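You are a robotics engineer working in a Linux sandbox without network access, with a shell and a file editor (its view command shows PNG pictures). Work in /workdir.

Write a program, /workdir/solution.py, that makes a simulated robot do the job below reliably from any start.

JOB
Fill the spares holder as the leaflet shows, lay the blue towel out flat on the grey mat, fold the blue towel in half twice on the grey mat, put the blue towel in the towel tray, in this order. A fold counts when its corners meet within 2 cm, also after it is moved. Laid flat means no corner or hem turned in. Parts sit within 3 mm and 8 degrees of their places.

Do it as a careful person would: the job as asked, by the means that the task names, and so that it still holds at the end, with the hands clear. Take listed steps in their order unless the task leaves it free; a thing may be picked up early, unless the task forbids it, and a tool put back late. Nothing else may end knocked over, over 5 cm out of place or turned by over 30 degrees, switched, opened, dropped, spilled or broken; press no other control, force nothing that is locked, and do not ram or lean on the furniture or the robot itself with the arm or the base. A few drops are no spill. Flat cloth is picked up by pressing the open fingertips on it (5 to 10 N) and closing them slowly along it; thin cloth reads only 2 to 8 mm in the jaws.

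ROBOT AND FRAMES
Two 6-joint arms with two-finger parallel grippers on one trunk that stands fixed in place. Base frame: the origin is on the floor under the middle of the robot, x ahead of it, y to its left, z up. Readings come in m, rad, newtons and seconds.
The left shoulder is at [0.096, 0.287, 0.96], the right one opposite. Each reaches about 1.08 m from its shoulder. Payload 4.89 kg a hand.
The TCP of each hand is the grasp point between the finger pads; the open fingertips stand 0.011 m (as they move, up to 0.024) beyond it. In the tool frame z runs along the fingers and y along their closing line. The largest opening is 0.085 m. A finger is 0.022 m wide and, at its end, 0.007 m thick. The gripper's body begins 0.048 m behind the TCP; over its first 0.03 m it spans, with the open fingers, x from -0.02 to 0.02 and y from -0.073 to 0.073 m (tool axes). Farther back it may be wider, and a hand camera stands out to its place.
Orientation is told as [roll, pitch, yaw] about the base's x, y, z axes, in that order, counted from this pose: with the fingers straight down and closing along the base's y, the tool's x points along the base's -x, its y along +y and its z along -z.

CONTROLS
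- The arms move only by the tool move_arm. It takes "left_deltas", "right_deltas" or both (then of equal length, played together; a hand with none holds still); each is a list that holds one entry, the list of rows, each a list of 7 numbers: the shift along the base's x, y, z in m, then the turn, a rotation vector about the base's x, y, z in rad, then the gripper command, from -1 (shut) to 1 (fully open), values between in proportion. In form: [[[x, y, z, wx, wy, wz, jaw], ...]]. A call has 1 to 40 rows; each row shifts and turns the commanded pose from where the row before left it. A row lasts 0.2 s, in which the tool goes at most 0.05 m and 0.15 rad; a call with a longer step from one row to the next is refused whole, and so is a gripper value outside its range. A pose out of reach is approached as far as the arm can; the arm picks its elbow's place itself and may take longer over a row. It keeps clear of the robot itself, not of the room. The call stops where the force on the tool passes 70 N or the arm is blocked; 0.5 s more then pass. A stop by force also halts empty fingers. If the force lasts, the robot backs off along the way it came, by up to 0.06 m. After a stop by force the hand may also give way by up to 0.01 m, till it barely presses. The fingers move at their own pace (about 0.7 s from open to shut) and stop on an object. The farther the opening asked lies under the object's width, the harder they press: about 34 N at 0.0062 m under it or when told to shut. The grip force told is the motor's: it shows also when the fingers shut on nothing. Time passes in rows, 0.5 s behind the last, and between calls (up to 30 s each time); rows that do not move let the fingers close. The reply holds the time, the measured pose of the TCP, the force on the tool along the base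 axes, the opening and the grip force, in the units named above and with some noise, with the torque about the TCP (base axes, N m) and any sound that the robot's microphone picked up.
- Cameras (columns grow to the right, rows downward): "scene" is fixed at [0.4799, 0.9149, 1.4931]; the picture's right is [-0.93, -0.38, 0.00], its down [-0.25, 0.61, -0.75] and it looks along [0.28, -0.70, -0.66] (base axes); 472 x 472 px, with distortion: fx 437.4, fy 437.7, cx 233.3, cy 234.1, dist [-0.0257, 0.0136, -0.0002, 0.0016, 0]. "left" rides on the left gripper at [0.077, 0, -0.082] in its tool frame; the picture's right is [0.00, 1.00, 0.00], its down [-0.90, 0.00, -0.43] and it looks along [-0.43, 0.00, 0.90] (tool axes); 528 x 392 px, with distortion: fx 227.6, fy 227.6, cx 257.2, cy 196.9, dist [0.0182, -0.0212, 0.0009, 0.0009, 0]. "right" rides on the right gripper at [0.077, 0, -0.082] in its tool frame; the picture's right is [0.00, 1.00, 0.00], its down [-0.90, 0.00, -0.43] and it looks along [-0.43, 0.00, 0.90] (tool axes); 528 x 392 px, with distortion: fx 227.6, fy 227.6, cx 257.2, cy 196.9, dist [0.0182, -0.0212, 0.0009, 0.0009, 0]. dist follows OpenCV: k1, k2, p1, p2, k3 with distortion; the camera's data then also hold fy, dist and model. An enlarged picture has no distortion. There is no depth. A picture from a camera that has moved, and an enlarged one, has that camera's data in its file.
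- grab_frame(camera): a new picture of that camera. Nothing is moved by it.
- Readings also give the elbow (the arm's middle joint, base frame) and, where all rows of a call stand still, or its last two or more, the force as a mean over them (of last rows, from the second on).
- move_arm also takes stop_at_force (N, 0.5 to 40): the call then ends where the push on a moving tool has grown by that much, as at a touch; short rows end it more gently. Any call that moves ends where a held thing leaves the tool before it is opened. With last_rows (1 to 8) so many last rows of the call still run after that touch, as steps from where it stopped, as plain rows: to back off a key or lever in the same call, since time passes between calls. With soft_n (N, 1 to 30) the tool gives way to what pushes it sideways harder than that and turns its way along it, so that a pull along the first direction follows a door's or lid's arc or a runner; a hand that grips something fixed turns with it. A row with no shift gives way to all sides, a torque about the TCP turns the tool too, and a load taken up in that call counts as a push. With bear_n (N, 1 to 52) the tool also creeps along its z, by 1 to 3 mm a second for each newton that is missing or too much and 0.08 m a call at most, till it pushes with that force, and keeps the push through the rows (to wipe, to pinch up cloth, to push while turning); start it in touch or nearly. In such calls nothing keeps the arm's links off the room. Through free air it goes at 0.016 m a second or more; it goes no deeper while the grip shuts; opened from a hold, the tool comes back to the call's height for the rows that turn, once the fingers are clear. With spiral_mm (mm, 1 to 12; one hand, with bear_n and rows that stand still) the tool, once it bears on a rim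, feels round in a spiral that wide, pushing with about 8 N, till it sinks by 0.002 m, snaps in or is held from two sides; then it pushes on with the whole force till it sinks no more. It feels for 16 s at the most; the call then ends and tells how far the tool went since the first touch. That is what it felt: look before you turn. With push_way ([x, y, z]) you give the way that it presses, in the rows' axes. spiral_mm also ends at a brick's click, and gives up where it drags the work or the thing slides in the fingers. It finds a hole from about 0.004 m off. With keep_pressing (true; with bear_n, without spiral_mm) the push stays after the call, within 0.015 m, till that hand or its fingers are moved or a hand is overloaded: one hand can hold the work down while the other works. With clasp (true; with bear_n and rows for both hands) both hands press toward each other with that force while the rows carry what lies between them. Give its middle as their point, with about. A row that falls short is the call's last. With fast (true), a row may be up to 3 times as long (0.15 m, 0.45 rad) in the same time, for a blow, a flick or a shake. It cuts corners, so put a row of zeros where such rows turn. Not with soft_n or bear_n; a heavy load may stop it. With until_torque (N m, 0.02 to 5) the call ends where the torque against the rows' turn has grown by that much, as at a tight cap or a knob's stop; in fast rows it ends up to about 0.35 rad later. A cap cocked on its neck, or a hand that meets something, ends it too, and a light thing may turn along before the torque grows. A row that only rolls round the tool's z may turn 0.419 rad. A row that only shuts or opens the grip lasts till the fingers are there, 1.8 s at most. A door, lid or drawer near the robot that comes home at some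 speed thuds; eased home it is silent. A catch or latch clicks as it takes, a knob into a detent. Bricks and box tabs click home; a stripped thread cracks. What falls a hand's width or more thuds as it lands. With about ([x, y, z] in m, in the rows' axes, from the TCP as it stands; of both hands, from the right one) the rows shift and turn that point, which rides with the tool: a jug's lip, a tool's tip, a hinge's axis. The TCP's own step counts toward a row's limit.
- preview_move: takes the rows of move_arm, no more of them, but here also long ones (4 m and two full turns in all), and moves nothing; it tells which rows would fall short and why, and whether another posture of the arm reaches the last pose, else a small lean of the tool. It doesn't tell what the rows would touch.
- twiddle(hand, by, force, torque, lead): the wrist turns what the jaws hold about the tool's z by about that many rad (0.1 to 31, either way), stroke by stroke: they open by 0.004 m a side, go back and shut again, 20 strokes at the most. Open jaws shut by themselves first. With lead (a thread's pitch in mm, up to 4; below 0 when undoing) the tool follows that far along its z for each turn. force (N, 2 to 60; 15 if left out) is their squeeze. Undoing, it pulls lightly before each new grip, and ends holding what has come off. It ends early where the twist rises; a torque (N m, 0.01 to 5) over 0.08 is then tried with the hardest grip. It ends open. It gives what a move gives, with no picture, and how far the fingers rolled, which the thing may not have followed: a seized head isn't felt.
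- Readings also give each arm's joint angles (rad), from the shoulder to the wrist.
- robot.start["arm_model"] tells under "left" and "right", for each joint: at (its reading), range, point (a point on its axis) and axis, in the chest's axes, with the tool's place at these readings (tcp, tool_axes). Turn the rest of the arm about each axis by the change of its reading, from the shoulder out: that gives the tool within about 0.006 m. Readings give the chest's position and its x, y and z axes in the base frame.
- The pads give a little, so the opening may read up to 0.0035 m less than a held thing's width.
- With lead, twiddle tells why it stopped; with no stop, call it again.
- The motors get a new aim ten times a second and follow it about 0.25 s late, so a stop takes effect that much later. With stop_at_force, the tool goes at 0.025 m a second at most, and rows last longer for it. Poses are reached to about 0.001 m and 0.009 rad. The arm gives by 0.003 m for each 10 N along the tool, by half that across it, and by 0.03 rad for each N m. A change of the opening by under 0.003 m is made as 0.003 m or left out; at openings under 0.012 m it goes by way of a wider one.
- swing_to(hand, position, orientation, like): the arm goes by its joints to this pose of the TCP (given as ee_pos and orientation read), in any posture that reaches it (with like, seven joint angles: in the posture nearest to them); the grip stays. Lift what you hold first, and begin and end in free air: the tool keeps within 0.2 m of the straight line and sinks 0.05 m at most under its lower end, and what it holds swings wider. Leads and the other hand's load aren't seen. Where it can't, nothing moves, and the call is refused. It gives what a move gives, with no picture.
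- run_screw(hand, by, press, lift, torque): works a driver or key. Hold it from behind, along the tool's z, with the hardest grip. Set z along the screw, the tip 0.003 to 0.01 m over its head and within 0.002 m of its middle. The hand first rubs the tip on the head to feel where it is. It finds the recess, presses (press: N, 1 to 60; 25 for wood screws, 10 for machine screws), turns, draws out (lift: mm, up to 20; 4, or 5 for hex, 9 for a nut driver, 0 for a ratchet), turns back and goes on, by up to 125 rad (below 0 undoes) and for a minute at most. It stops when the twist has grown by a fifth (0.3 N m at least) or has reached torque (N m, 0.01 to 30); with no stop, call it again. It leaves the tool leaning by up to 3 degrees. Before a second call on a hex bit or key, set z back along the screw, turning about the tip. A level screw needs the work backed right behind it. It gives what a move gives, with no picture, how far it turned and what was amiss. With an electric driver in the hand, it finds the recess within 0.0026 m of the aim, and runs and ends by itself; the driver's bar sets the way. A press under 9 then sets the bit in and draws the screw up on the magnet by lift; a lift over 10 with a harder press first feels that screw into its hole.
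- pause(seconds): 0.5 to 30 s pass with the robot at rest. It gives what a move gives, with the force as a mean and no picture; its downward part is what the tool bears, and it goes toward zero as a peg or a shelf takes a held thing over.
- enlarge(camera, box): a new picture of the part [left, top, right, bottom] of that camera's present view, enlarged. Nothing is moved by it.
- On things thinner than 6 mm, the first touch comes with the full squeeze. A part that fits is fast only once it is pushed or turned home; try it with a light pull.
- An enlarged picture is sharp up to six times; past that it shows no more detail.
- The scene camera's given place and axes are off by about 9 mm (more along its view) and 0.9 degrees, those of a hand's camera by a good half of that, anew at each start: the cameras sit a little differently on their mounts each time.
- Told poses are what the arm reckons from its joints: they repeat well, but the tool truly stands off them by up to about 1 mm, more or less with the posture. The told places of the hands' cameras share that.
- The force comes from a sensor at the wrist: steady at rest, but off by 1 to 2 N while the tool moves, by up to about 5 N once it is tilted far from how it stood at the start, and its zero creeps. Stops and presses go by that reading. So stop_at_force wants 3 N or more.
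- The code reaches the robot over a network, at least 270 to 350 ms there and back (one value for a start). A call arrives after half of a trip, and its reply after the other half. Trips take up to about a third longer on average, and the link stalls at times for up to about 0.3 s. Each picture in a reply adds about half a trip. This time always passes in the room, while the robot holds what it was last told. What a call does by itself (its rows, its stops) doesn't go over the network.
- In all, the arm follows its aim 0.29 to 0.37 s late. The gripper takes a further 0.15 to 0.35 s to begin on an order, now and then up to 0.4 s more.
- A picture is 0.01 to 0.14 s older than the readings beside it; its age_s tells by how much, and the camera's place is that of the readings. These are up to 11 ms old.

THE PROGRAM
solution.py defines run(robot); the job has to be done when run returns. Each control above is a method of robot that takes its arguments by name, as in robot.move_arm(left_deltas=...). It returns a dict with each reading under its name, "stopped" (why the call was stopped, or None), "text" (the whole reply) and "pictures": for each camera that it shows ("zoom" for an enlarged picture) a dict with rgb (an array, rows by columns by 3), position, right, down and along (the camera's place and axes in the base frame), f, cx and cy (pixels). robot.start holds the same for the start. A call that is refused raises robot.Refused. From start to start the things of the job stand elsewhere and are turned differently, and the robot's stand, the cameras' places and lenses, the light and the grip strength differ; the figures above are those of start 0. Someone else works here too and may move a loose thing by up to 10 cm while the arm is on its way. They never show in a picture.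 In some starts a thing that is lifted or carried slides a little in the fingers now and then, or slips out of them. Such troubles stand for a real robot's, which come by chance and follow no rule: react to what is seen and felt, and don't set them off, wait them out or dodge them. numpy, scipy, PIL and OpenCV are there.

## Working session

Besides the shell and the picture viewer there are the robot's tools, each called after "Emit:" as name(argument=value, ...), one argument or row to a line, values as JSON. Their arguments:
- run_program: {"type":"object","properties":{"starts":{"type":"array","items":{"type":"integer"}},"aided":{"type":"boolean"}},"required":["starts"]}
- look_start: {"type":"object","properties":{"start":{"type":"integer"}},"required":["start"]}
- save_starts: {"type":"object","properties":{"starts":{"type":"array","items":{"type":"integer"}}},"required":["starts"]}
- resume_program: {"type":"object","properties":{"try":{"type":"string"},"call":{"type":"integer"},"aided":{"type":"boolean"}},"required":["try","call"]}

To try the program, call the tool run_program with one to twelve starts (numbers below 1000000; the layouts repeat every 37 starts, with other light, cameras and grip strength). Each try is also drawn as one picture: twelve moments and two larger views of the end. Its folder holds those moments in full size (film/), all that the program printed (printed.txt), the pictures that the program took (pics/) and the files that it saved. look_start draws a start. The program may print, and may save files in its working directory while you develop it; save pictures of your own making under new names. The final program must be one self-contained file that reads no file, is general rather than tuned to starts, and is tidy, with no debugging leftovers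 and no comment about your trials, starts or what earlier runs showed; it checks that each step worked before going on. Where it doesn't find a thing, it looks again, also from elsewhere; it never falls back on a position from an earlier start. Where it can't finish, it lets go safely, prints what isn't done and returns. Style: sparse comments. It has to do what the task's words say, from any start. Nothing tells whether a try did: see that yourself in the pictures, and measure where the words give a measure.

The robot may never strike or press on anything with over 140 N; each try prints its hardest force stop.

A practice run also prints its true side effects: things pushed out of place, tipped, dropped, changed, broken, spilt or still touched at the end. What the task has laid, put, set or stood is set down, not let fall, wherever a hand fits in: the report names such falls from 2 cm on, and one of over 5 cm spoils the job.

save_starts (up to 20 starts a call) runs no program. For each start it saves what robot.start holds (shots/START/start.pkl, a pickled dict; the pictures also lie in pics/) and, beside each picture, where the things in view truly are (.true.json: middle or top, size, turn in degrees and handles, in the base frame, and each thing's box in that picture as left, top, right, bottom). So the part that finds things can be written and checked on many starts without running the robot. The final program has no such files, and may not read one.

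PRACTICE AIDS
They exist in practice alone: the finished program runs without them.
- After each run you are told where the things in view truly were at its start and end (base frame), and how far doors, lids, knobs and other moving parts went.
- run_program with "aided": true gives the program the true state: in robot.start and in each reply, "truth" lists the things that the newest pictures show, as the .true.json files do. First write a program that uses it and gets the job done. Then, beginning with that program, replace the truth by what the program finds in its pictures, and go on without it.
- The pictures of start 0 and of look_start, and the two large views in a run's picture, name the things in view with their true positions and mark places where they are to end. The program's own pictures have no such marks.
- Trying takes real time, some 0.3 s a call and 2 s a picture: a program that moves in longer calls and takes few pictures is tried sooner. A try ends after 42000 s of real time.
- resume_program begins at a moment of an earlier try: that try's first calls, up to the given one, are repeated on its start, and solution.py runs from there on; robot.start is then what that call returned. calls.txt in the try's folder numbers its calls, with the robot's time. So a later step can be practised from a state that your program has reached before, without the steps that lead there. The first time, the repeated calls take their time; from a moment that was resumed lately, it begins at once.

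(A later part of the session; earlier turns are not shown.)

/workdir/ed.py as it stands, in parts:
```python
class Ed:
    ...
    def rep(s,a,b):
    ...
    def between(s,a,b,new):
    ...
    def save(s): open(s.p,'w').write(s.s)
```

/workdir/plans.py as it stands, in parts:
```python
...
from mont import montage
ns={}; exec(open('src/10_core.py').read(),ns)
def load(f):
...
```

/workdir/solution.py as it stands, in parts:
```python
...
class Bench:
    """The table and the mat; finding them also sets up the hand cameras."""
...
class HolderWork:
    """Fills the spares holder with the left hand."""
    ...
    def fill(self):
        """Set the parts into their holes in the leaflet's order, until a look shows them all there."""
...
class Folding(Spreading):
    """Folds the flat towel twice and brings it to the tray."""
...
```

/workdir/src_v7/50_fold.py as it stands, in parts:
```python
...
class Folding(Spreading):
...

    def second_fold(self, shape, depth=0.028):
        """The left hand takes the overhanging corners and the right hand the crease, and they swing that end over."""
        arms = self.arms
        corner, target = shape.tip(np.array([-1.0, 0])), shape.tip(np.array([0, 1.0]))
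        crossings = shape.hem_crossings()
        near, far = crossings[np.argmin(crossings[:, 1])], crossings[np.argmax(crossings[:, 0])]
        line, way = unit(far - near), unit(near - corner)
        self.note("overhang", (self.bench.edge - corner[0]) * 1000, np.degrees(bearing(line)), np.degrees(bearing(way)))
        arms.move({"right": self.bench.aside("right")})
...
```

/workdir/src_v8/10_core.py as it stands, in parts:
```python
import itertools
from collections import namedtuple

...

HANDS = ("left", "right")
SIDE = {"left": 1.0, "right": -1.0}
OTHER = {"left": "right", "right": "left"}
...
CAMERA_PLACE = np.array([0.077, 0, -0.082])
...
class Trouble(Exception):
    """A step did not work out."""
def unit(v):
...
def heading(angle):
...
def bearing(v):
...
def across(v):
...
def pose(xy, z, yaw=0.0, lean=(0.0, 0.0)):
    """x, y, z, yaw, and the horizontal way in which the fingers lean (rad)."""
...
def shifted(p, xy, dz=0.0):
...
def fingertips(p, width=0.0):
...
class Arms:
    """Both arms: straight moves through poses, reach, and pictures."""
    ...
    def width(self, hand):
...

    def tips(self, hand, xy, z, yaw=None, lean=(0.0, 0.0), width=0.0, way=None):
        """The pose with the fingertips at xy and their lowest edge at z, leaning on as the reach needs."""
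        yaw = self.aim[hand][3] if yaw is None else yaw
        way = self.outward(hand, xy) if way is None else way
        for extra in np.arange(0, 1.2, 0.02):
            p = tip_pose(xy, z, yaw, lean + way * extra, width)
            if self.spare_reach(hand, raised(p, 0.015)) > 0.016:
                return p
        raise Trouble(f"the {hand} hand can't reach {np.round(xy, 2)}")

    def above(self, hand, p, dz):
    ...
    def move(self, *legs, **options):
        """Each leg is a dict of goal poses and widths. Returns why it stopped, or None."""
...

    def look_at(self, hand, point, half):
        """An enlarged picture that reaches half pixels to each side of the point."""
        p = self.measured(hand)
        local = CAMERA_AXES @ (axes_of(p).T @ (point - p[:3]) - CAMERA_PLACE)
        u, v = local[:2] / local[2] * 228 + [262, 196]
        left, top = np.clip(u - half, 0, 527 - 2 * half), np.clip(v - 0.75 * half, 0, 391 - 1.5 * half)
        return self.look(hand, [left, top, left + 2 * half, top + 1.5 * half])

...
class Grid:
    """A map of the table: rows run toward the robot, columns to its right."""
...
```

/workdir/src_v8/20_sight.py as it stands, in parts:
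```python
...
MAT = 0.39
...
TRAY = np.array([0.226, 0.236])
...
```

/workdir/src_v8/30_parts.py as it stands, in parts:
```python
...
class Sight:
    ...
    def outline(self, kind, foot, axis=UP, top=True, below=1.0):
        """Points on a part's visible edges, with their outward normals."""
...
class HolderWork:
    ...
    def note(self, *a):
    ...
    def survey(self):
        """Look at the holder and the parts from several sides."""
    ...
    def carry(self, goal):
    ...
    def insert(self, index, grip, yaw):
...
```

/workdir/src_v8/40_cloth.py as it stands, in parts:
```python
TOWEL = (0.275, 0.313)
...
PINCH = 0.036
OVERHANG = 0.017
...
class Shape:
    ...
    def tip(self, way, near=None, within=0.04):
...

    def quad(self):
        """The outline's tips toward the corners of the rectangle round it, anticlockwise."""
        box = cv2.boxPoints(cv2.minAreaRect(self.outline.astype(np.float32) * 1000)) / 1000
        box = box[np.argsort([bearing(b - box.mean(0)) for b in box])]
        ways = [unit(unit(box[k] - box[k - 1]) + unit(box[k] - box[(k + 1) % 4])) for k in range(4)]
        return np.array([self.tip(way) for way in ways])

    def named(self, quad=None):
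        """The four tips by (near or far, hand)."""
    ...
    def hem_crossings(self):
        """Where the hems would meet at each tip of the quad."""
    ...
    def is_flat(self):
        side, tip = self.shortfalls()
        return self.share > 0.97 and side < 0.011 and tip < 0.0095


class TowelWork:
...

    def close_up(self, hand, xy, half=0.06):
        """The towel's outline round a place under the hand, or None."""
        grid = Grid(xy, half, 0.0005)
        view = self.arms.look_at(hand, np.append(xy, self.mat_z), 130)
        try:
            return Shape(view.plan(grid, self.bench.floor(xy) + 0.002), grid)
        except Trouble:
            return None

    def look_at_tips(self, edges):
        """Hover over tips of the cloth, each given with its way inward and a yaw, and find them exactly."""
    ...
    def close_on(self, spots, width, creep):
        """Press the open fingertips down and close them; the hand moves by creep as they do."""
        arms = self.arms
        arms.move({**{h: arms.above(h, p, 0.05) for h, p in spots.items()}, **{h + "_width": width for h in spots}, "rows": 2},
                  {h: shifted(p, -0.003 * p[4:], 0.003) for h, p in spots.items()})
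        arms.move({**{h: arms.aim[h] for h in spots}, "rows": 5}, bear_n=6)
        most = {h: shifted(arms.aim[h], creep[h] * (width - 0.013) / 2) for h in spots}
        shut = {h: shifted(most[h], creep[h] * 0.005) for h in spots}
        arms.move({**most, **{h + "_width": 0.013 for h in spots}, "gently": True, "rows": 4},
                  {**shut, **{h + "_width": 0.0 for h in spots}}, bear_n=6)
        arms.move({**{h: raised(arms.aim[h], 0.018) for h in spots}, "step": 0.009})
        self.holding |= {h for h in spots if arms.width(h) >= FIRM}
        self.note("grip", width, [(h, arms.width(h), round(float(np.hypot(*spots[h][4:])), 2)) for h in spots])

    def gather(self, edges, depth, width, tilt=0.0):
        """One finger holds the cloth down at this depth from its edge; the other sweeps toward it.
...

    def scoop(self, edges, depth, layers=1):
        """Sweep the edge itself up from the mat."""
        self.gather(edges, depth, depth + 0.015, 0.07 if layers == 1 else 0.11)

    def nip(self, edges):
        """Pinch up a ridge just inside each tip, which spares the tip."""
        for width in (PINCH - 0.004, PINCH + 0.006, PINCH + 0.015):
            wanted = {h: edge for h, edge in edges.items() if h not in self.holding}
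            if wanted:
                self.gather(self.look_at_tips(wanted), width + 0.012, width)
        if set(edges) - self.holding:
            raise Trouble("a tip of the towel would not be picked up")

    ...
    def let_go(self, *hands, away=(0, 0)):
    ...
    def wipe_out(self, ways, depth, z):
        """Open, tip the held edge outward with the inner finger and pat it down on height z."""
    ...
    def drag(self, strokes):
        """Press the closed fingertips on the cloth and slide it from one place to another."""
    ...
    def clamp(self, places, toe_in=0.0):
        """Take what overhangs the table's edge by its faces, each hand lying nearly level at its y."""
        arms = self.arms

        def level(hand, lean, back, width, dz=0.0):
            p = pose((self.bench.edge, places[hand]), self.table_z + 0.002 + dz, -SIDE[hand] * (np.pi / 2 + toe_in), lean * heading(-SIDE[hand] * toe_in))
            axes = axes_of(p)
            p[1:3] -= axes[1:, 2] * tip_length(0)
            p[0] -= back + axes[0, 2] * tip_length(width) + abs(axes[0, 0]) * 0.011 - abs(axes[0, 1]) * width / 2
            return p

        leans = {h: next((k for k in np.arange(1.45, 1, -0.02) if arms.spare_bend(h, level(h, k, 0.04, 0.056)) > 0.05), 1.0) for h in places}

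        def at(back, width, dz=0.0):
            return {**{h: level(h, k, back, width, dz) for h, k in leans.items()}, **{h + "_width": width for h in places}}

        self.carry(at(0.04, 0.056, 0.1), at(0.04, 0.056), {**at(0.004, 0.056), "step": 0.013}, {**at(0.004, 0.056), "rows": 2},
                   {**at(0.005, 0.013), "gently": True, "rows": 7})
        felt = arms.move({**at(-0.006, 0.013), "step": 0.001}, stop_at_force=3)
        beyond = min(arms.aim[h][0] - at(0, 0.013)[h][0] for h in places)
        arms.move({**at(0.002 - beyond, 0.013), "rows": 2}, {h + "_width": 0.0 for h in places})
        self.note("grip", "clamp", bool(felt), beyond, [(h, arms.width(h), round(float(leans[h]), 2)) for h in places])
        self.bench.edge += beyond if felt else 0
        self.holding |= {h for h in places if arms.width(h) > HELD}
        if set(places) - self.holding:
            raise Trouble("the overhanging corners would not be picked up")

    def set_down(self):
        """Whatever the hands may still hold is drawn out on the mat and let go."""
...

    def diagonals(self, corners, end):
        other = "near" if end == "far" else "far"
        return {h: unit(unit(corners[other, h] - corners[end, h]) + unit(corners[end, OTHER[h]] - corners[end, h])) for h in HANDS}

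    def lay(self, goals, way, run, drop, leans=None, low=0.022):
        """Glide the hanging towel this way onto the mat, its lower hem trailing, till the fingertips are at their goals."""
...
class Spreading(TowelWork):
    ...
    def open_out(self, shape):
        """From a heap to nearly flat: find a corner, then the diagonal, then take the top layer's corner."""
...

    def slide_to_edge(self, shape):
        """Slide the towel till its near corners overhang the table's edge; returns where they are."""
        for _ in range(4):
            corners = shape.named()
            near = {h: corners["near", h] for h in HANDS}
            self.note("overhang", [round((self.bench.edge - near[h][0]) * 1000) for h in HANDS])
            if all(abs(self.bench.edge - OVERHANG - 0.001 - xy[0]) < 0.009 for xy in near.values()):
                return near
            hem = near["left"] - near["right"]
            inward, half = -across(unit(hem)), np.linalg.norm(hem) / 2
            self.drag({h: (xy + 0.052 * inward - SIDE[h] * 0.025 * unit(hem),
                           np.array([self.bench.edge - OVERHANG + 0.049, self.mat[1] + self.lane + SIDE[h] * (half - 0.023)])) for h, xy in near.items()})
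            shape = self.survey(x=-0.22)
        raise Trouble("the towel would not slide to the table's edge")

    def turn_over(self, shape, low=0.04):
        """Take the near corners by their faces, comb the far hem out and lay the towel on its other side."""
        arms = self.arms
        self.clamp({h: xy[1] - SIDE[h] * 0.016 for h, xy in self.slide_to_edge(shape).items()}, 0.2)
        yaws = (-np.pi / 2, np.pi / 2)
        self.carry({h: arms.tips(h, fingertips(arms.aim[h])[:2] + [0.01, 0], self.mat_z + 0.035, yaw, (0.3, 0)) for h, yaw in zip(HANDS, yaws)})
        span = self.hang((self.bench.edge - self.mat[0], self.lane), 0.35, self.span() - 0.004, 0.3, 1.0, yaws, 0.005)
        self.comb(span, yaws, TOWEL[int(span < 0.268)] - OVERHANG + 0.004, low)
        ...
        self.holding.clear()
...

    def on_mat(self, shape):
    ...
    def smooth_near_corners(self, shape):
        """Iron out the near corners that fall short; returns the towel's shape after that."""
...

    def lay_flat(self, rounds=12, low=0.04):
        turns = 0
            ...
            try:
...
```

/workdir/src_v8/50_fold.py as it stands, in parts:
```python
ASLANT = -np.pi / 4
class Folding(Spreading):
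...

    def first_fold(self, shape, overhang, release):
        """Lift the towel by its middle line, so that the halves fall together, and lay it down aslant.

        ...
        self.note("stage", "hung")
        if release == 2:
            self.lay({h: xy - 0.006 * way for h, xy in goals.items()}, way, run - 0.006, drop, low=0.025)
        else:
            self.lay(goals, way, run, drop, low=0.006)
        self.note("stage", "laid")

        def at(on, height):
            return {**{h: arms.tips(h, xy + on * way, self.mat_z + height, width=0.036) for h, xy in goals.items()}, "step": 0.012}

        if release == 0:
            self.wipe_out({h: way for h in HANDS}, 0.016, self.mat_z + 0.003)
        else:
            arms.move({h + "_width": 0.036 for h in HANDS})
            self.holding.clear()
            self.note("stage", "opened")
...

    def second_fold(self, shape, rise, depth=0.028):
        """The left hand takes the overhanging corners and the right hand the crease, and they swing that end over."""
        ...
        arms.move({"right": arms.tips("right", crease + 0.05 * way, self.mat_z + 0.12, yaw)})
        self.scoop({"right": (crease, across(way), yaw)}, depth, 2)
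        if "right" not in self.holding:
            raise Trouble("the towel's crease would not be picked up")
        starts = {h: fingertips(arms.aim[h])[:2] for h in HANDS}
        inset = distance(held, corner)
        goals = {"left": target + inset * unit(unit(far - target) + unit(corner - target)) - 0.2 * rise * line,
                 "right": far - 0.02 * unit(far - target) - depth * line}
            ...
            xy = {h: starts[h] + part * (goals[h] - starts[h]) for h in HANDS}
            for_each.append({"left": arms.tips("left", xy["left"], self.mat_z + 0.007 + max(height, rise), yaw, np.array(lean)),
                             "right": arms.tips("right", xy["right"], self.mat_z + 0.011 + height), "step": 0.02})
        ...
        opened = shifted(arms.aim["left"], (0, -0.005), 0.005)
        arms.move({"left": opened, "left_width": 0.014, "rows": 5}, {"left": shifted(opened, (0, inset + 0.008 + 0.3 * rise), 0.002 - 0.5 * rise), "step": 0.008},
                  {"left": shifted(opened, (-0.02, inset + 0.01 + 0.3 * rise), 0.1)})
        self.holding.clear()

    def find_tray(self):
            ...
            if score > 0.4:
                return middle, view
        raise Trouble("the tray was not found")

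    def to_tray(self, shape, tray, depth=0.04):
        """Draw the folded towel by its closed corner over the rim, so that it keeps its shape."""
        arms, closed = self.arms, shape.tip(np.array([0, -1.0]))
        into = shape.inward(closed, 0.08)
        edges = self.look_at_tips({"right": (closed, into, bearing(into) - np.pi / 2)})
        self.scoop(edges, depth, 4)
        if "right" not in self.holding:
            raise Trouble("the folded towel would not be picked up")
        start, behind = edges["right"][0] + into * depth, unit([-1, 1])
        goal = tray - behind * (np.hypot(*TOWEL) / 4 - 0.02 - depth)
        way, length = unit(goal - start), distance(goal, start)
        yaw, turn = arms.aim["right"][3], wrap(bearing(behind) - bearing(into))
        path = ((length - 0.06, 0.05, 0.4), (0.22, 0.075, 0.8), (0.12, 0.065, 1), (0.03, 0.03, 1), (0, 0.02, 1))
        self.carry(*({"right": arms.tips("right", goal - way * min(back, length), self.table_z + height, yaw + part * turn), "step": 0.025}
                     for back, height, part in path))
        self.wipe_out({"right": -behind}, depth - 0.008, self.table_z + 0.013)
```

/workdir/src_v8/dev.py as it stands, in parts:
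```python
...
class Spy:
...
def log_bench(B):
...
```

View /workdir/view/a.png

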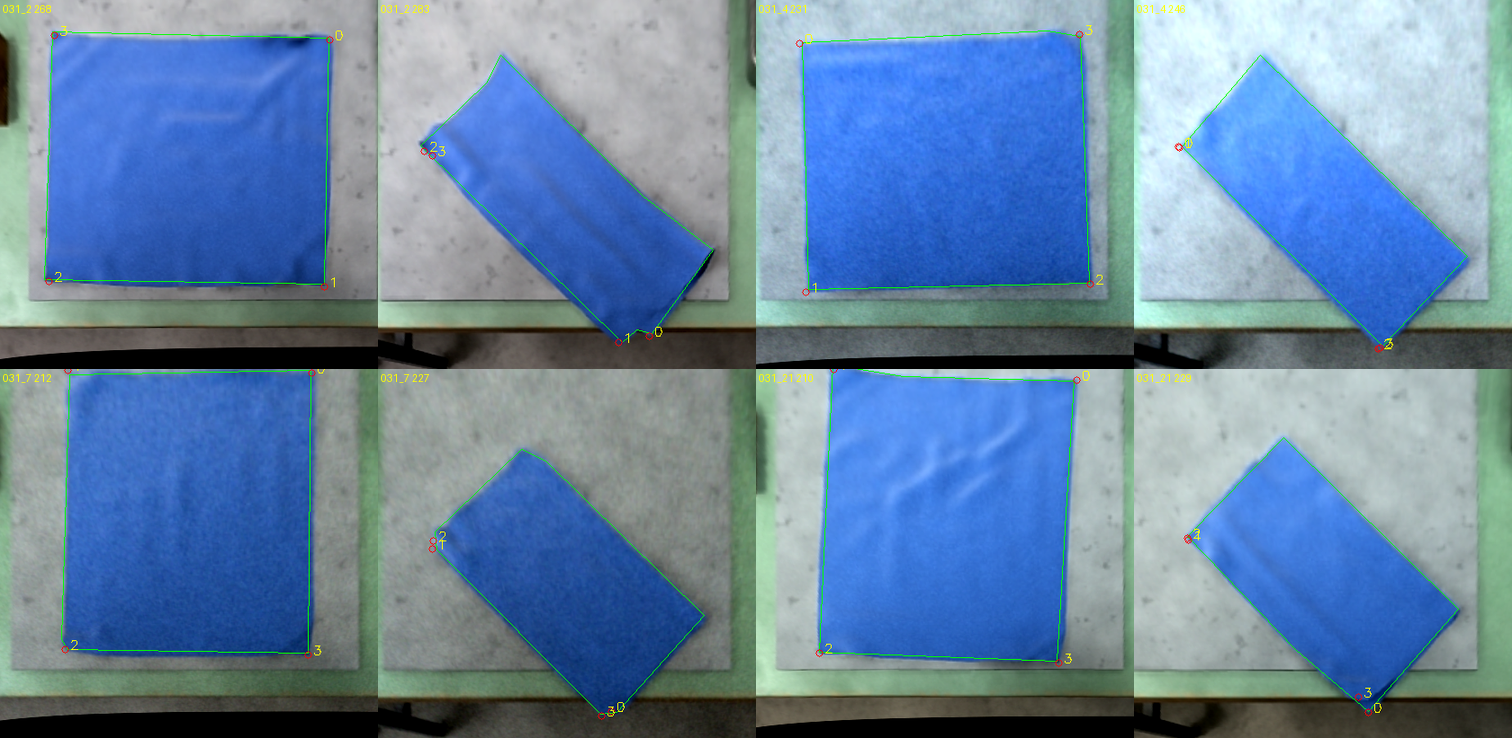

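```bash
cd /workdir && cat ed.py && cat > /tmp/p1.py <<'EOF'
import sys; sys.path.insert(0,'/workdir')
from ed import Ed
e=Ed('src/40_cloth.py')
e.rep("side < 0.011 and tip < 0.0095","side < 0.011 and tip < 0.012")
e.rep('''        arms.move({**{h: arms.above(h, p, 0.05) for h, p in spots.items()}, **{h + "_width": width for h in spots}, "rows": 2},
                  {h: shifted(p, -0.003 * p[4:], 0.003) for h, p in spots.items()})
''','''        arms.move({**{h: arms.above(h, p, 0.05) for h, p in spots.items()}, **{h + "_width": width for h in spots}, "rows": 2})
        beside_mat = any(abs(fingertips(p)[1] - self.mat[1]) > MAT / 2 for p in spots.values())
        arms.move({h: shifted(p, -0.003 * p[4:], 0.003) for h, p in spots.items()}, **({"stop_at_force": 6} if beside_mat else {}))
''')
e.rep('''        self.carry(at(0.04, 0.056, 0.1), at(0.04, 0.056), {**at(0.004, 0.056), "step": 0.013}, {**at(0.004, 0.056), "rows": 2},
                   {**at(0.005, 0.013), "gently": True, "rows": 7})
''','''        self.carry(at(0.04, 0.056, 0.1), at(0.04, 0.056), {**at(0.004, 0.056), "step": 0.013})
        if arms.move({**at(0.005, 0.013), "gently": True, "rows": 7}):
            arms.move({**at(0.005, 0.013), "rows": 2})
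''')
e.between('''    def slide_to_edge(self''','''    def turn_over(self''','''    def slide_to_edge(self, shape):
        """Slide the towel till its near corners overhang the table's edge; returns their y."""
        for least in (0.009, 0.007, 0.004, 0.002):
            tips, corners = shape.named(), shape.named(shape.hem_crossings())
            near = {h: tips["near", h] for h in HANDS}
            overhangs = [self.bench.edge - shape.tip(np.array([-1.0, 0]), xy, 0.035)[0] for xy in near.values()]
            self.note("overhang", [round(v * 1000) for v in overhangs])
            if min(overhangs) > least:
                return {h: xy[1] + np.clip(corners["near", h][1] - xy[1], -0.008, 0.008) for h, xy in near.items()}
            if least > 0.002:
                hem = near["left"] - near["right"]
                inward, half = -across(unit(hem)), np.linalg.norm(hem) / 2
                self.drag({h: (xy + 0.052 * inward - SIDE[h] * 0.025 * unit(hem),
                               np.array([self.bench.edge - OVERHANG + 0.046, self.mat[1] + self.lane + SIDE[h] * (half - 0.023)])) for h, xy in near.items()})
                shape = self.survey(x=-0.22)
        raise Trouble("the towel would not slide to the table's edge")

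''')
e.rep('''{h: xy[1] - SIDE[h] * 0.016 for h, xy in self.slide_to_edge(shape).items()}''','''{h: y - SIDE[h] * 0.018 for h, y in self.slide_to_edge(shape).items()}''')
e.between('''    def lay_flat(self''',None,'''    def lay_flat(self):
        """Returns the towel's shape once it lies flat on the mat."""
        turns, combed = 0, False
        for _ in range(14):
            try:
                shape = self.survey()
                if combed and shape.is_flat() and self.on_mat(shape):
                    return shape
                corners, combed = shape.named(shape.hem_crossings()), False
                hem = corners["near", "left"] - corners["near", "right"]
                if shape.share < 0.7 or turns > 3 or np.linalg.norm(hem) < TOWEL[0] - 0.02 or abs(hem[0]) > 0.6 * hem[1]:
                    turns = 0
                    self.open_out(shape)
                else:
                    turns += 1
                    self.turn_over(self.smooth_near_corners(shape))
                    combed = True
                    self.note("turned")
            except Trouble as trouble:
                self.recover(trouble)
        return None
''')
e.rep('''    def diagonals(self''','''    def recover(self, trouble):
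        print(f"Starting over, because {trouble}.")
        self.note("trouble", str(trouble))
        try:
            self.set_down()
        except Trouble:
            self.let_go(*HANDS)

    def diagonals(self''')
e.rep('''    def close_up(self, hand, xy, half=0.06):
        """The towel's outline round a place under the hand, or None."""
        grid = Grid(xy, half, 0.0005)
        view = self.arms.look_at(hand, np.append(xy, self.mat_z), 130)
''','''    def close_up(self, hand, xy, pixels=130):
        """The towel's outline round a place under the hand, or None."""
        grid = Grid(xy, 0.06, 0.0005)
        view = self.arms.look_at(hand, np.append(xy, self.mat_z), pixels)
''')
e.rep('''    def quad(self):''','''    def size(self):
        return np.sort(cv2.minAreaRect(self.outline.astype(np.float32) * 1000)[1]) / 1000

    def quad(self):''')
e.save()
e=Ed('src/50_fold.py')
e.rep("def first_fold(self, shape, overhang, release):","def first_fold(self, shape, overhang=0.02):")
e.between('''        if release == 2:''','''    def second_fold''','''        self.lay(goals, way, run, drop, low=0.006)
        self.note("stage", "laid")

        def at(on, height):
            return {**{h: arms.tips(h, xy + on * way, self.mat_z + height, width=PINCH) for h, xy in goals.items()}, "step": 0.012}

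        arms.move({h + "_width": PINCH for h in HANDS})
        self.holding.clear()
        arms.move(at(0.008, 0.016), at(0.04, 0.014), {**at(0.04, 0.004), "rows": 3}, {**at(0.04, 0.07), "step": 0.035})

''')
e.rep("def second_fold(self, shape, rise, depth=0.028):","def second_fold(self, shape, depth=0.028):")
e.rep('''        self.scoop({"right": (crease, across(way), yaw)}, depth, 2)
        if "right" not in self.holding:
            raise Trouble("the towel's crease would not be picked up")
''','''        self.scoop(crease, across(way), yaw, depth)
''')
e.rep(" - 0.2 * rise * line"," - 0.004 * line").rep("max(height, rise)","max(height, 0.02)")
e.rep("(0, inset + 0.008 + 0.3 * rise), 0.002 - 0.5 * rise)","(0, inset + 0.014), -0.008)").rep("inset + 0.01 + 0.3 * rise","inset + 0.016")
e.rep('''    def first_fold(''','''    def scoop(self, edge, into, yaw, depth):
        """The right hand sweeps a folded edge up from the mat, with all its layers."""
        for _ in range(2):
            self.gather({"right": (edge, into, yaw)}, depth, depth + 0.015, 0.11)
            if "right" in self.holding:
                return
        raise Trouble("the towel's folded edge would not be picked up")

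    def first_fold(''')
e.rep("                return middle, view\n","                return middle\n")
e.between('''    def to_tray(''',None,'''    def to_tray(self, shape, tray, depth=0.04):
        """Draw the folded towel by its closed corner over the rim, so that it keeps its shape."""
        arms, closed = self.arms, shape.tip(np.array([0, -1.0]))
        into = shape.inward(closed, 0.08)
        diagonal = shape.tip(np.array([0, 1.0])) - closed
        way = -heading(bearing(diagonal) - ASLANT)
        closed, into, yaw = self.look_at_tips({"right": (closed, into, bearing(into) - np.pi / 2)})["right"]
        self.scoop(closed, into, yaw, depth)
        start, goal = closed + into * depth, tray + way * (np.hypot(*TOWEL) / 4 - depth)
        bend, yaw = goal - 0.2 * way, arms.aim["right"][3]
        path = ((start + 0.06 * unit(bend - start), 0.05, 0.3), (bend, 0.075, 0.8), (goal - 0.12 * way, 0.065, 1), (goal - 0.03 * way, 0.03, 1), (goal, 0.02, 1))
        self.carry(*({"right": arms.tips("right", xy, self.table_z + height, yaw - part * ASLANT), "step": 0.025} for xy, height, part in path))
        self.wipe_out({"right": way}, depth - 0.008, self.table_z + 0.013)

    def corner_gap(self, tip, out):
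        """How far apart the layers' corners stand at a tip that points this way, seen from above and aslant."""
        arms, gaps = self.arms, []
        for back, height in ((0.0, 0.12), (0.16, 0.07)):
            arms.move({"right": arms.tips("right", tip + [CAMERA_PLACE[0] - back, 0], self.mat_z + height, 0.0)})
            shape = self.close_up("right", tip, 90)
            ends = [shape and shape.tip(heading(bearing(out) + turn), tip) for turn in (-0.45, 0.45)]
            if any(end is None for end in ends):
                return np.inf
            sight = unit([back, 0, CAMERA_PLACE[2] - 0.024 - height])
            gaps.append(np.linalg.norm(np.cross(np.append(ends[0] - ends[1], 0), sight)))
        self.note("gap", tip, out, gaps)
        return max(gaps)

    def check_fold(self, shape, folds, outs, strict):
        """Whether the corners meet that point these ways; a towel of the wrong size never passes."""
        sizes = [np.sort(TOWEL / halves) for halves in (((1, 2), (2, 1)) if folds == 1 else ((2, 2),))]
        excess = min((shape.size() - size for size in sizes), key=lambda e: np.abs(e).max())
        self.note("box", shape.size() * 1000, shape.share)
        if excess.min() < -0.02 or excess.max() > 0.035 or abs(shape.share * 2 ** folds - 1.04) > 0.15:
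            raise Trouble("the towel is out of its folds")
        tidy = excess.min() > -0.008 and excess.max() < 0.022 and shape.share * 2 ** folds < 1.11
        tidy = tidy and all(self.corner_gap(shape.tip(out), out) < 0.017 for out in map(unit, outs))
        if strict and not tidy:
            raise Trouble("the towel's corners don't meet")
        return tidy

    def fold_and_stow(self, tries=4):
        """Returns the steps that are left undone."""
        for tries_left in reversed(range(tries)):
            shape = self.lay_flat()
            if shape is None:
                return STEPS[1:]
            try:
                self.first_fold(shape)
                shape = self.survey(x=-0.22)
                self.note("result", "fold1", [shape.tip(np.array(w)) for w in ([-1., 0], [0, 1.])])
                self.check_fold(shape, 1, ((0, 1), (-1, 0)), tries_left)
                self.second_fold(shape)
                tray = self.find_tray()
                shape = self.survey(y=0.0)
                self.note("result", "fold2", [shape.tip(np.array([0, 1.]))])
                self.check_fold(shape, 2, ((0, 1),), tries_left)
                self.to_tray(shape, tray)
                shape = self.survey(x=-0.02, y=-0.33)
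                self.note("result", "tray", [tray])
                self.note("centre", (shape.middle - tray) * 1000, np.abs(shape.outline - tray).max(0) * 1000)
                if (np.abs(shape.outline - tray) > TRAY / 2 + 0.006).any():
                    raise Trouble("the towel is not wholly in the tray")
                return [] if self.check_fold(shape, 2, ((-1, 1),), tries_left) else STEPS[2:3]
            except Trouble as trouble:
                self.recover(trouble)
        return STEPS[2:]
''')
e.save()
e=Ed('src/40_cloth.py')
e.between('''    def scoop(self''','''    def nip(self''','')
e.save()
e=Ed('src/10_core.py')
e.rep('''HANDS = ("left", "right")
''','''STEPS = ["fill the spares holder", "lay the towel out flat", "fold the towel in half twice", "put the towel in the tray"]
HANDS = ("left", "right")
''').save()
EOF
python3 /tmp/p1.py; grep -n "def \|^class \|^[A-Z]" src/30_parts.py; sed -n '/    def fill/,$p' src/30_parts.py; cat t_dry7.py; cat mock.py
```

```text
class Ed:
    def __init__(s,p): s.p='/workdir/'+p; s.s=open(s.p).read()
    def rep(s,a,b):
        assert s.s.count(a)>=1,a
        s.s=s.s.replace(a,b); return s
    def between(s,a,b,new):
        i=s.s.index(a); j=s.s.index(b,i) if b else len(s.s); s.s=s.s[:i]+new+s.s[j:]; return s
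    def save(s): open(s.p,'w').write(s.s)
4:MATERIALS = {
17:Kind = namedtuple("Kind", "name steps top bore grip")
18:WIDE_CUP = Kind("wide cup", ((0.015, 0, 0.027, "white"), (0.0115, 0.04, 0.048, "white")), "bright", 0.009, (0.018, 0.03))
19:GAS_LENS = Kind("gas lens", ((0.011, 0, 0.02, "brass"), (0.0047, 0.027, 0.0445, "copper")), "copper", 0, (0.029, 0.0095))
20:SMALL_CUP = Kind("small cup", ((0.009, 0, 0.027, "pink"), (0.0065, 0.038, 0.047, "pink")), "pink", 0.0042, (0.018, 0.018))
21:BACK_CAP = Kind("back cap", ((0.0075, 0, 0.028, "black"), (0.004, 0.028, 0.042, "brass")), "brass", 0, (0.018, 0.015))
24:LEAFLET = [(kind, np.array([back, left])) for kind, back, lefts in (
27:HOLDER = np.array([0.096, 0.23])
28:HOLDER_HEIGHT = 0.0185
29:HOLE_DEPTH = 0.0135
31:KINDS = (WIDE_CUP, GAS_LENS, SMALL_CUP, BACK_CAP)
32:Part = namedtuple("Part", "kind foot axis score")
33:Grip = namedtuple("Grip", "height width lean")
34:LEVEL_AXES = [np.append(heading(angle), 0) for angle in np.radians(np.arange(0, 360, 15))]
37:def ring(count, first=0.0, last=2 * np.pi):
42:def sample(image, pixels):
49:class Sight:
52:    def __init__(self, view, grey):
65:    def frame(self, feet, axis):
71:    def likeness(self, kind, feet, axis, lowest=0.0):
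94:    def contrast(self, points, normals, shifts):
103:    def best_shift(self, points, normals, reach, ways=np.eye(3)[:2]):
112:    def outline(self, kind, foot, axis=UP, top=True, below=1.0):
125:def agreement(sights, kind, feet, axis, lowest=0.0):
132:def find_parts(sights, kind, ground, axes=(UP,)):
146:def middle_of(part):
150:def apart(parts):
159:def gap_to_box(points, middle, way, half):
165:class HolderWork:
170:    def __init__(self, arms, bench):
177:    def note(self, *a):
180:    def hole(self, index):
184:    def sight(self, point=None, half=110):
189:    def locate_holder(self, sights):
204:    def rims(self, near=None):
211:    def ground(self, sights):
221:    def survey(self):
240:    def loose(self, found):
244:    def look_closer(self, part):
259:    def room(self, xy, yaw, width, others, holder):
270:    def at(self, foot, grip, yaw):
275:    def best_yaw(self, foot, grip, width, others):
285:    def plan_grip(self, part, index):
296:    def travel(self, goal, width=None):
302:    def clamp(self, kind, spot, width, opening):
316:    def carry(self, goal):
324:    def touch_down(self, most):
327:    def release(self):
334:    def free_spot(self):
338:    def put_aside(self):
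350:    def pick(self, part, index):
363:    def insert(self, index, grip, yaw):
384:    def over_lying(self, part, xy, yaw, width, dz=0.0):
390:    def room_beside(self, part, xy, yaw, opening):
393:    def move_clear(self, part):
408:    def stand_up(self, part):
441:    def fill(self):
    def fill(self):
        """Set the parts into their holes in the leaflet's order, until a look shows them all there."""
        for _ in range(14):
            try:
                self.survey()
                empty = [index for index in range(len(LEAFLET)) if index not in self.filled]
                if not empty:
                    return
                for index in empty:
                    kind = LEAFLET[index][0]
                    choices = [p for p in self.parts if p.kind is kind]
                    if not choices:
                        raise Trouble(f"no {kind.name} was found")
                    part = max(choices, key=lambda p: min(p.score, 0.55) + (self.plan_grip(p, index)[0] if p.axis[2] else -0.05))
                    if not part.axis[2]:
                        self.stand_up(part)
                        break
                    self.insert(index, *self.pick(part, index))
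            except Trouble as trouble:
                print("holder:", trouble)
                self.note("trouble", str(trouble))
                self.put_aside()
        raise Trouble("the spares holder is not filled")
from t_dry import *
for mat in ((0.871,-0.1),(0.871,0.1),(0.871,0),(0.821,0.0),(0.821,-0.1),(0.821,0.1)):
    A,B=setup(mat); S=Spreading(A,B); F=Folding(A,B); print(mat)
    A.robot.thing=lambda n:{'own_corners':[[0,0,0]]*4,'lies_open':1,'top_z':0,'top':[0,0,0]}
    low=[1,None]; bend=[9]; rows0=A.rows
    def rows(legs):
        a0=dict(A.aim); r=rows0(legs)
        for leg in legs:
            for h in HANDS:
                if h in leg:
                    for f in np.linspace(0,1,6):
                        p=a0[h]+f*(leg[h]-a0[h]); bend[0]=min(bend[0],A.spare_bend(h,p))
                        b=A.balls(h,p,A.opening[h]); b=np.r_[b[:-6],b[-2:]]
                        gap=np.hypot(np.maximum(B.edge-b[:,0],0),np.maximum(b[:,2]-.744,0))-b[:,3]
                        if gap.min()<low[0]: low[:]=gap.min(),(h,int(np.argmin(gap)))
                    a0[h]=leg[h]
        return r
    A.rows=rows
    def att(name,fn):
        low[0]=1; bend[0]=9
        try: fn()
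        except Trouble as e: print(name,L,W,'TROUBLE',e)
        if low[0]<0.02: print(name,'low',low)
        if bend[0]<0.03: print(name,'bend',bend)
    for L,W in (TOWEL,TOWEL[::-1]):
        poly[0]=[(0.06,0.0),(-0.15,0.0),(-0.2,-0.42),(-0.02,-0.2)]; tp=S.take_peak
        def peak(sh): poly[0]=[(0.07,0.18),(-0.1,-0.06),(0.07,-0.22)]; tp(S.survey('left',.05))
        S.take_peak=peak; att('open_out',lambda:S.open_out(S.survey())); S.set_down(); S.take_peak=tp
        poly[0]=rect(-.175,L-.175,-W/2-.01,W/2-.01); c=S.survey().named()
        att('iron',lambda:S.iron({h: (c["near", h], -way) for h, way in S.diagonals(c, "near").items()}))
        d0=S.drag
        def drag(s): d0(s); poly[0]=rect(-.242,L-.242,-W/2+S.lane,W/2+S.lane)
        S.drag=drag; att('turn',lambda:S.turn_over(S.survey())); S.drag=d0
        poly[0]=rect(-.175,L-.175,-W/2-.01,W/2-.01)
        [att('fold1',lambda:F.first_fold(F.survey(),.02,k)) for k in range(3)]
        w=heading(ASLANT); l=across(w); H=L/2
        N=np.array([-.245,-.707*(W-H)/2-.015]); poly[0]=[N,N+w*H,N+w*H+l*W,N+l*W]
        for b in (0,.02): att('fold2',lambda:F.second_fold(F.survey(x=-.22),b)); F.set_down()
        N=N+l*W/2; poly[0]=[N,N+w*H,N+w*H+l*W/2,N+l*W/2]; att('insp',lambda:inspect(F,'right',N+l*W/2+mat)); att('tray',lambda:F.to_tray(F.survey(y=0),F.find_tray()[0])); att('insp',lambda:inspect(F,'right',np.array(mat)+[.11,-.3]))
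"""Kinematic stand-in for the robot with replayed pictures: catches coding errors only."""
import pickle,glob,numpy as np,sys,os
from scipy.spatial.transform import Rotation
class Mock:
    class Refused(Exception): pass
    def __init__(s,start,pics):
        s.start=pickle.load(open(f'/workdir/shots/{start}/start.pkl','rb')); s.r={k:v for k,v in s.start.items() if k!='pictures'}; s.pics=pics; s.hold=None
    def reply(s,**k): return dict(s.r,stopped=None,text='',pictures={},**k)
    def move_arm(s,**kw):
        for h in('left','right'):
            if h+'_deltas' in kw:
                rows=np.array(kw[h+'_deltas'][0]); assert 1<=len(rows)<=40 and np.linalg.norm(rows[:,:3],axis=1).max()<=0.05 and np.linalg.norm(rows[:,3:6],axis=1).max()<=0.15,rows
                R=Rotation.from_euler('xyz',s.r[h+'_orientation'])
                for r in rows: R=Rotation.from_rotvec(r[3:6])*R
                s.r[h+'_orientation']=R.as_euler('xyz').tolist(); s.r[h+'_ee_pos']=(s.r[h+'_ee_pos']+rows[:,:3].sum(0)-[0,0,0.016*('spiral_mm' in kw)]).tolist()
                s.r[h+'_gripper_width']=max((rows[-1,6]+1)/2*0.085,s.hold() if s.hold else 0.002)
        s.r['t']+=1
        return s.reply()
    def pause(s,**k): return s.reply()
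    def grab_frame(s,camera,box=None):
        r=s.reply(); p=s.pics(s,camera,box); r['pictures']={camera if box is None else 'zoom':p}; r['truth']=p.get('truth'); return r
    def enlarge(s,camera,box):
        assert 0<=box[0]<box[2]<=528 and 0<=box[1]<box[3]<=392,box
        return s.grab_frame(camera,box)
```

```bash
cd /workdir && mkdir -p /tmp/m && cat > src/90_main.py <<'EOF'


def run(robot):
    arms, undone = Arms(robot), STEPS
    try:
        bench = Bench(arms)
        HolderWork(arms, bench).fill()
        undone = STEPS[1:]
        undone = Folding(arms, bench).fold_and_stow()
    except (Trouble, robot.Refused) as trouble:
        print(f"Stopping, because {trouble}.")
    arms.withdraw()
    print(f"Not done: {'; '.join(undone)}." if undone else "The job is done.")
EOF
cat > /tmp/p2.py <<'EOF'
import sys; sys.path.insert(0,'/workdir')
from ed import Ed
e=Ed('src/10_core.py')
e.rep('''    def look_at(self''','''    def withdraw(self):
        """Open both hands and bring them up and back, clear of the work."""
        self.move({h + "_width": max(self.opening[h], self.width(h) + 0.012, 0.03) for h in HANDS})
        with contextlib.suppress(Trouble):
            self.move({h: self.above(h, self.aim[h], 0.06) for h in HANDS}, {h: pose((0.52, SIDE[h] * 0.36), 1.06) for h in HANDS})

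    def look_at(self''')
e.rep("import itertools\n","import contextlib\nimport itertools\n").save()
EOF
python3 /tmp/p2.py; grep -n "roll_limit\|itertools" src/[1-9]0*.py
cat > build.sh <<'EOF'
#!/bin/bash
cat src/[1-9]0_*.py src/dev.py "$@" > solution.py; python3 -c "import solution"; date
EOF
cat > exp/e28.py <<'EOF'
_run, _init = run, Bench.__init__
def _logged(self, arms): _init(self, arms); log_bench(self)
Bench.__init__ = _logged
def run(robot): _run(Spy(robot))
EOF
./build.sh exp/e28.py; cat t_dry.py | head -50
sed -e "s/\[att('fold1',lambda:F.first_fold(F.survey(),.02,k)) for k in range(3)\]/att('fold1',lambda:F.first_fold(F.survey()))/" -e "s/for b in (0,.02): att('fold2',lambda:F.second_fold(F.survey(x=-.22),b)); F.set_down()/att('chk1',lambda:F.check_fold(F.survey(x=-.22),1,((0,1),(-1,0)),1)); att('fold2',lambda:F.second_fold(F.survey(x=-.22))); F.set_down()/" -e "s/att('insp',lambda:inspect(F,'right',N+l\*W\/2+mat))/att('chk2',lambda:F.check_fold(F.survey(y=0),2,((0,1),),1))/" -e "s/att('insp',lambda:inspect(F,'right',np.array(mat)+\[.11,-.3\]))/poly[0]=rect(.07,.23,-.415,-.275); att('chk3',lambda:F.check_fold(F.survey(x=-.02,y=-.33),2,((-1,1),),1)); att('withdraw',A.withdraw)/" t_dry7.py > t_dry8.py; python3 t_dry8.py 2>&1 | tail -40
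```

```text
src/10_core.py:2:import itertools
src/10_core.py:164:    def roll_limit(self, hand, xy, yaw):
src/20_sight.py:63:            for i, j in itertools.combinations([k for k, plan in enumerate(plans) if plan[1][row, column]], 2):
src/30_parts.py:289:        for lean, higher in itertools.product((0.0, 0.12, 0.25, 0.4), (0.0, 0.003)):
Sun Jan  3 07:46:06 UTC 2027
"""Dry run of the towel code on drawn pictures: catches coding errors and unreachable poses."""
import sys, os; sys.path.insert(0,'/workdir'); os.chdir('/tmp/m')
from solution import *
import solution
from mock import Mock
poly=[None]; MATXY=[None]
def pics(s,cam,box):
    R=Rotation.from_euler('xyz',s.r[cam+'_orientation']).as_matrix()@TOOL_DOWN
    ax=CAMERA_AXES@R.T
    f,cx,cy,w,h=228.,262.,196.,528,392
    if box is not None:
        k=528/(box[2]-box[0]); f*=k; cx=(cx-box[0])*k; cy=(cy-box[1])*k; h=int((box[3]-box[1])*k)
    p=dict(position=np.array(s.r[cam+'_ee_pos'])+R@CAMERA_PLACE,right=ax[0],down=ax[1],along=ax[2],f=f,cx=cx,cy=cy,rgb=np.zeros((h,w,3),np.uint8))
    v=View(p); xy=v.on_level(np.dstack(np.meshgrid(np.arange(w),np.arange(h))).astype(float),0.746)
    img=np.zeros((h,w,3),np.uint8); img[:]=(90,125,95)
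    img[np.abs(xy-MATXY[0]).max(-1)<0.195]=(130,130,130)
    img[np.all(np.abs(xy-MATXY[0]-[0.15,-0.345])<TRAY/2,-1)]=(60,60,62)
    P=np.array(poly[0])+MATXY[0]; ins=np.ones((h,w),bool)
    for a,b in zip(P,np.roll(P,-1,0)): ins&=((xy-a)@across(b-a))>0
    img[ins]=(60,100,190); p['rgb']=img; p['truth']=[]; return p
def rect(x0,x1,y0,y1): return [(x1,y1),(x0,y1),(x0,y0),(x1,y0)]
def setup(mat):
    MATXY[0]=np.array(mat); m=Mock(1,pics)
    return resume(m,f"# mounts {{'left':[0]*6,'right':[0]*6}} grey {{'left':np.array([130.]*3),'right':np.array([130.]*3)}} mat {list(mat)}")
def attempt(name,fn):
    try: fn(); print(name,'ok')
    except Trouble as e: print(name,'TROUBLE',e)
if __name__=='__main__':
  for mat in ((0.871,-0.1),(0.871,0.1),(0.821,0.0)):
    A,B=setup(mat); S=Spreading(A,B); F=Folding(A,B); print(mat)
    poly[0]=rect(-0.2,-0.04,-0.45,-0.28); attempt('open_out',lambda:S.open_out(S.survey())); S.set_down()
    poly[0]=[(0.0,0.0),(-0.15,-0.1),(-0.1,-0.42),(-0.02,-0.2)]; attempt('open_out',lambda:S.open_out(S.survey())); S.set_down()
    for L,W in (TOWEL,TOWEL[::-1]):
        poly[0]=rect(-L/2,L/2,-W/2-.01,W/2-.01); [(attempt('lay_again',lambda:S.lay_again(S.survey(),e)),S.set_down()) for e in ('near','far')]
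        attempt('flat',lambda:print(S.lay_flat(1).share))
        attempt('fold1',lambda:F.first_fold(F.survey()))
        poly[0]=rect(-L/2,0,-W/2,W/2); attempt('fold2',lambda:F.second_fold(F.survey()))
        poly[0]=rect(-L/2,0,-.1,W/2-.1); attempt('tray',lambda:F.to_tray(F.survey(),F.find_tray()[0]))
(0.871, -0.1)
Traceback (most recent call last):
  File "/workdir/t_dry8.py", line 38, in <module>
    att('chk1',lambda:F.check_fold(F.survey(x=-.22),1,((0,1),(-1,0)),1)); att('fold2',lambda:F.second_fold(F.survey(x=-.22))); F.set_down()
    ~~~^^^^^^^^^^^^^^^^^^^^^^^^^^^^^^^^^^^^^^^^^^^^^^^^^^^^^^^^^^^^^^^^^
  File "/workdir/t_dry8.py", line 21, in att
    try: fn()
         ~~^^
  File "/workdir/t_dry8.py", line 38, in <lambda>
    att('chk1',lambda:F.check_fold(F.survey(x=-.22),1,((0,1),(-1,0)),1)); att('fold2',lambda:F.second_fold(F.survey(x=-.22))); F.set_down()
                      ~~~~~~~~~~~~^^^^^^^^^^^^^^^^^^^^^^^^^^^^^^^^^^^^^
  File "/workdir/solution.py", line 1595, in check_fold
    sizes = [np.sort(TOWEL / halves) for halves in (((1, 2), (2, 1)) if folds == 1 else ((2, 2),))]
                     ~~~~~~^~~~~~~~
TypeError: unsupported operand type(s) for /: 'tuple' and 'tuple'
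```

```bash
cd /workdir && python3 - <<'EOF'
from ed import Ed
Ed('src/50_fold.py').rep("np.sort(TOWEL / halves)","np.sort(np.divide(TOWEL, halves))").save()
Ed('src/10_core.py').between("    def roll_limit","    def tips(","").save()
EOF
cat > exp/e28.py <<'EOF'
_run, _init, _stow = run, Bench.__init__, Folding.fold_and_stow
def _logged(self, arms): _init(self, arms); log_bench(self)
def _twice(self):
    for k in range(2):
        undone = _stow(self, 2); self.note('cycle', undone)
    return undone
Bench.__init__, Folding.fold_and_stow = _logged, _twice
def run(robot): _run(Spy(robot))
EOF
./build.sh exp/e28.py; python3 t_dry8.py 2>&1 | tail -40; grep '^# gap' /tmp/m/log.txt | head -8
```

```text
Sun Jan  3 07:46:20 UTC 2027
(0.871, -0.1)
tray 0.275 0.313 TROUBLE the right hand can't reach [0.91 1.1 ]
tray 0.313 0.275 TROUBLE the right hand can't reach [0.89 1.09]
(0.871, 0.1)
chk1 0.275 0.313 TROUBLE the towel's corners don't meet
chk2 0.275 0.313 TROUBLE the towel's corners don't meet
tray 0.275 0.313 TROUBLE the right hand can't reach [0.91 1.1 ]
tray 0.313 0.275 TROUBLE the right hand can't reach [0.89 1.09]
(0.871, 0)
tray 0.275 0.313 TROUBLE the right hand can't reach [0.91 1.1 ]
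tray 0.313 0.275 TROUBLE the right hand can't reach [0.89 1.09]
(0.821, 0.0)
tray 0.275 0.313 TROUBLE the right hand can't reach [0.86 1.05]
tray 0.313 0.275 TROUBLE the right hand can't reach [0.84 1.04]
(0.821, -0.1)
tray 0.275 0.313 TROUBLE the right hand can't reach [0.86 1.05]
tray 0.313 0.275 TROUBLE the right hand can't reach [0.84 1.04]
(0.821, 0.1)
tray 0.275 0.313 TROUBLE the right hand can't reach [0.86 1.05]
tray 0.313 0.275 TROUBLE the right hand can't reach [0.84 1.04]
# gap 117 [0.797 0.243] [0. 1.] [np.float64(0.0007861650943379784), np.float64(0.0014917109300627905)]
# gap 121 [0.577  0.0235] [-1.  0.] [np.float64(0.002008603942025003), np.float64(0.0013621148674012639)]
# gap 149 [0.7965 0.243 ] [0. 1.] [np.float64(0.0007861650943379932), np.float64(0.0014917109300627905)]
# gap 166 [ 0.8908 -0.175 ] [-0.7071  0.7071] [np.float64(0.0010606601717798223), np.float64(0.0009329925579134982)]
# gap 293 [0.771 0.236] [0. 1.] [np.float64(0.0015000000000000568), np.float64(0.0014914875275331397)]
# gap 297 [0.577 0.043] [-1.  0.] [np.float64(0.0016667499979167687), np.float64(0.0015095047772823546)]
# gap 325 [0.7705 0.236 ] [0. 1.] [np.float64(0.0014999999999997238), np.float64(0.0014914875275330581)]
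# gap 342 [ 0.8908 -0.175 ] [-0.7071  0.7071] [np.float64(0.0010606601717798223), np.float64(0.0009329925579135205)]
```

```bash
cd /workdir && sed -i 's/F.find_tray()\[0\]/F.find_tray()/' t_dry8.py && sed 's/^for mat in .*/for mat in ((0.871,0.1),):/' t_dry8.py > /tmp/t8.py && PYTHONPATH=/workdir python3 /tmp/t8.py; grep '^# gap\|^# box' /tmp/m/log.txt | cut -c1-200
```

```text
# box 113 [139.3 314.7] 0.5032
# gap 117 [0.797 0.243] [0. 1.] [np.float64(0.0007861650943379784), np.float64(0.0014917109300627905)]
# gap 121 [0.577  0.0235] [-1.  0.] [np.float64(0.002008603942025003), np.float64(0.0013621148674012639)]
# box 145 [139.3 158.4] 0.2527
# gap 149 [0.7965 0.243 ] [0. 1.] [np.float64(0.0007861650943379932), np.float64(0.0014917109300627905)]
# box 162 [142. 161.] 0.2663
# gap 166 [ 0.8908 -0.175 ] [-0.7071  0.7071] [np.float64(0.0010606601717798223), np.float64(0.0009329925579134982)]
# box 289 [158.4 277.2] 0.5034
# gap 293 [0.771 0.236] [0. 1.] [np.float64(0.0015000000000000568), np.float64(0.0014914875275331397)]
# gap 297 [0.577 0.043] [-1.  0.] [np.float64(0.0016667499979167687), np.float64(0.0015095047772823546)]
# box 321 [138.6 157.7] 0.2523
# gap 325 [0.7705 0.236 ] [0. 1.] [np.float64(0.0014999999999997238), np.float64(0.0014914875275330581)]
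# box 338 [142. 161.] 0.2663
# gap 342 [ 0.8908 -0.175 ] [-0.7071  0.7071] [np.float64(0.0010606601717798223), np.float64(0.0009329925579135205)]Traceback (most recent call last):
  File "/tmp/t8.py", line 1, in <module>
    from t_dry import *
  File "/workdir/t_dry.py", line 3, in <module>
    from solution import *
  File "/workdir/solution.py", line 5, in <module>
    import cv2
ModuleNotFoundError: No module named 'cv2'
```

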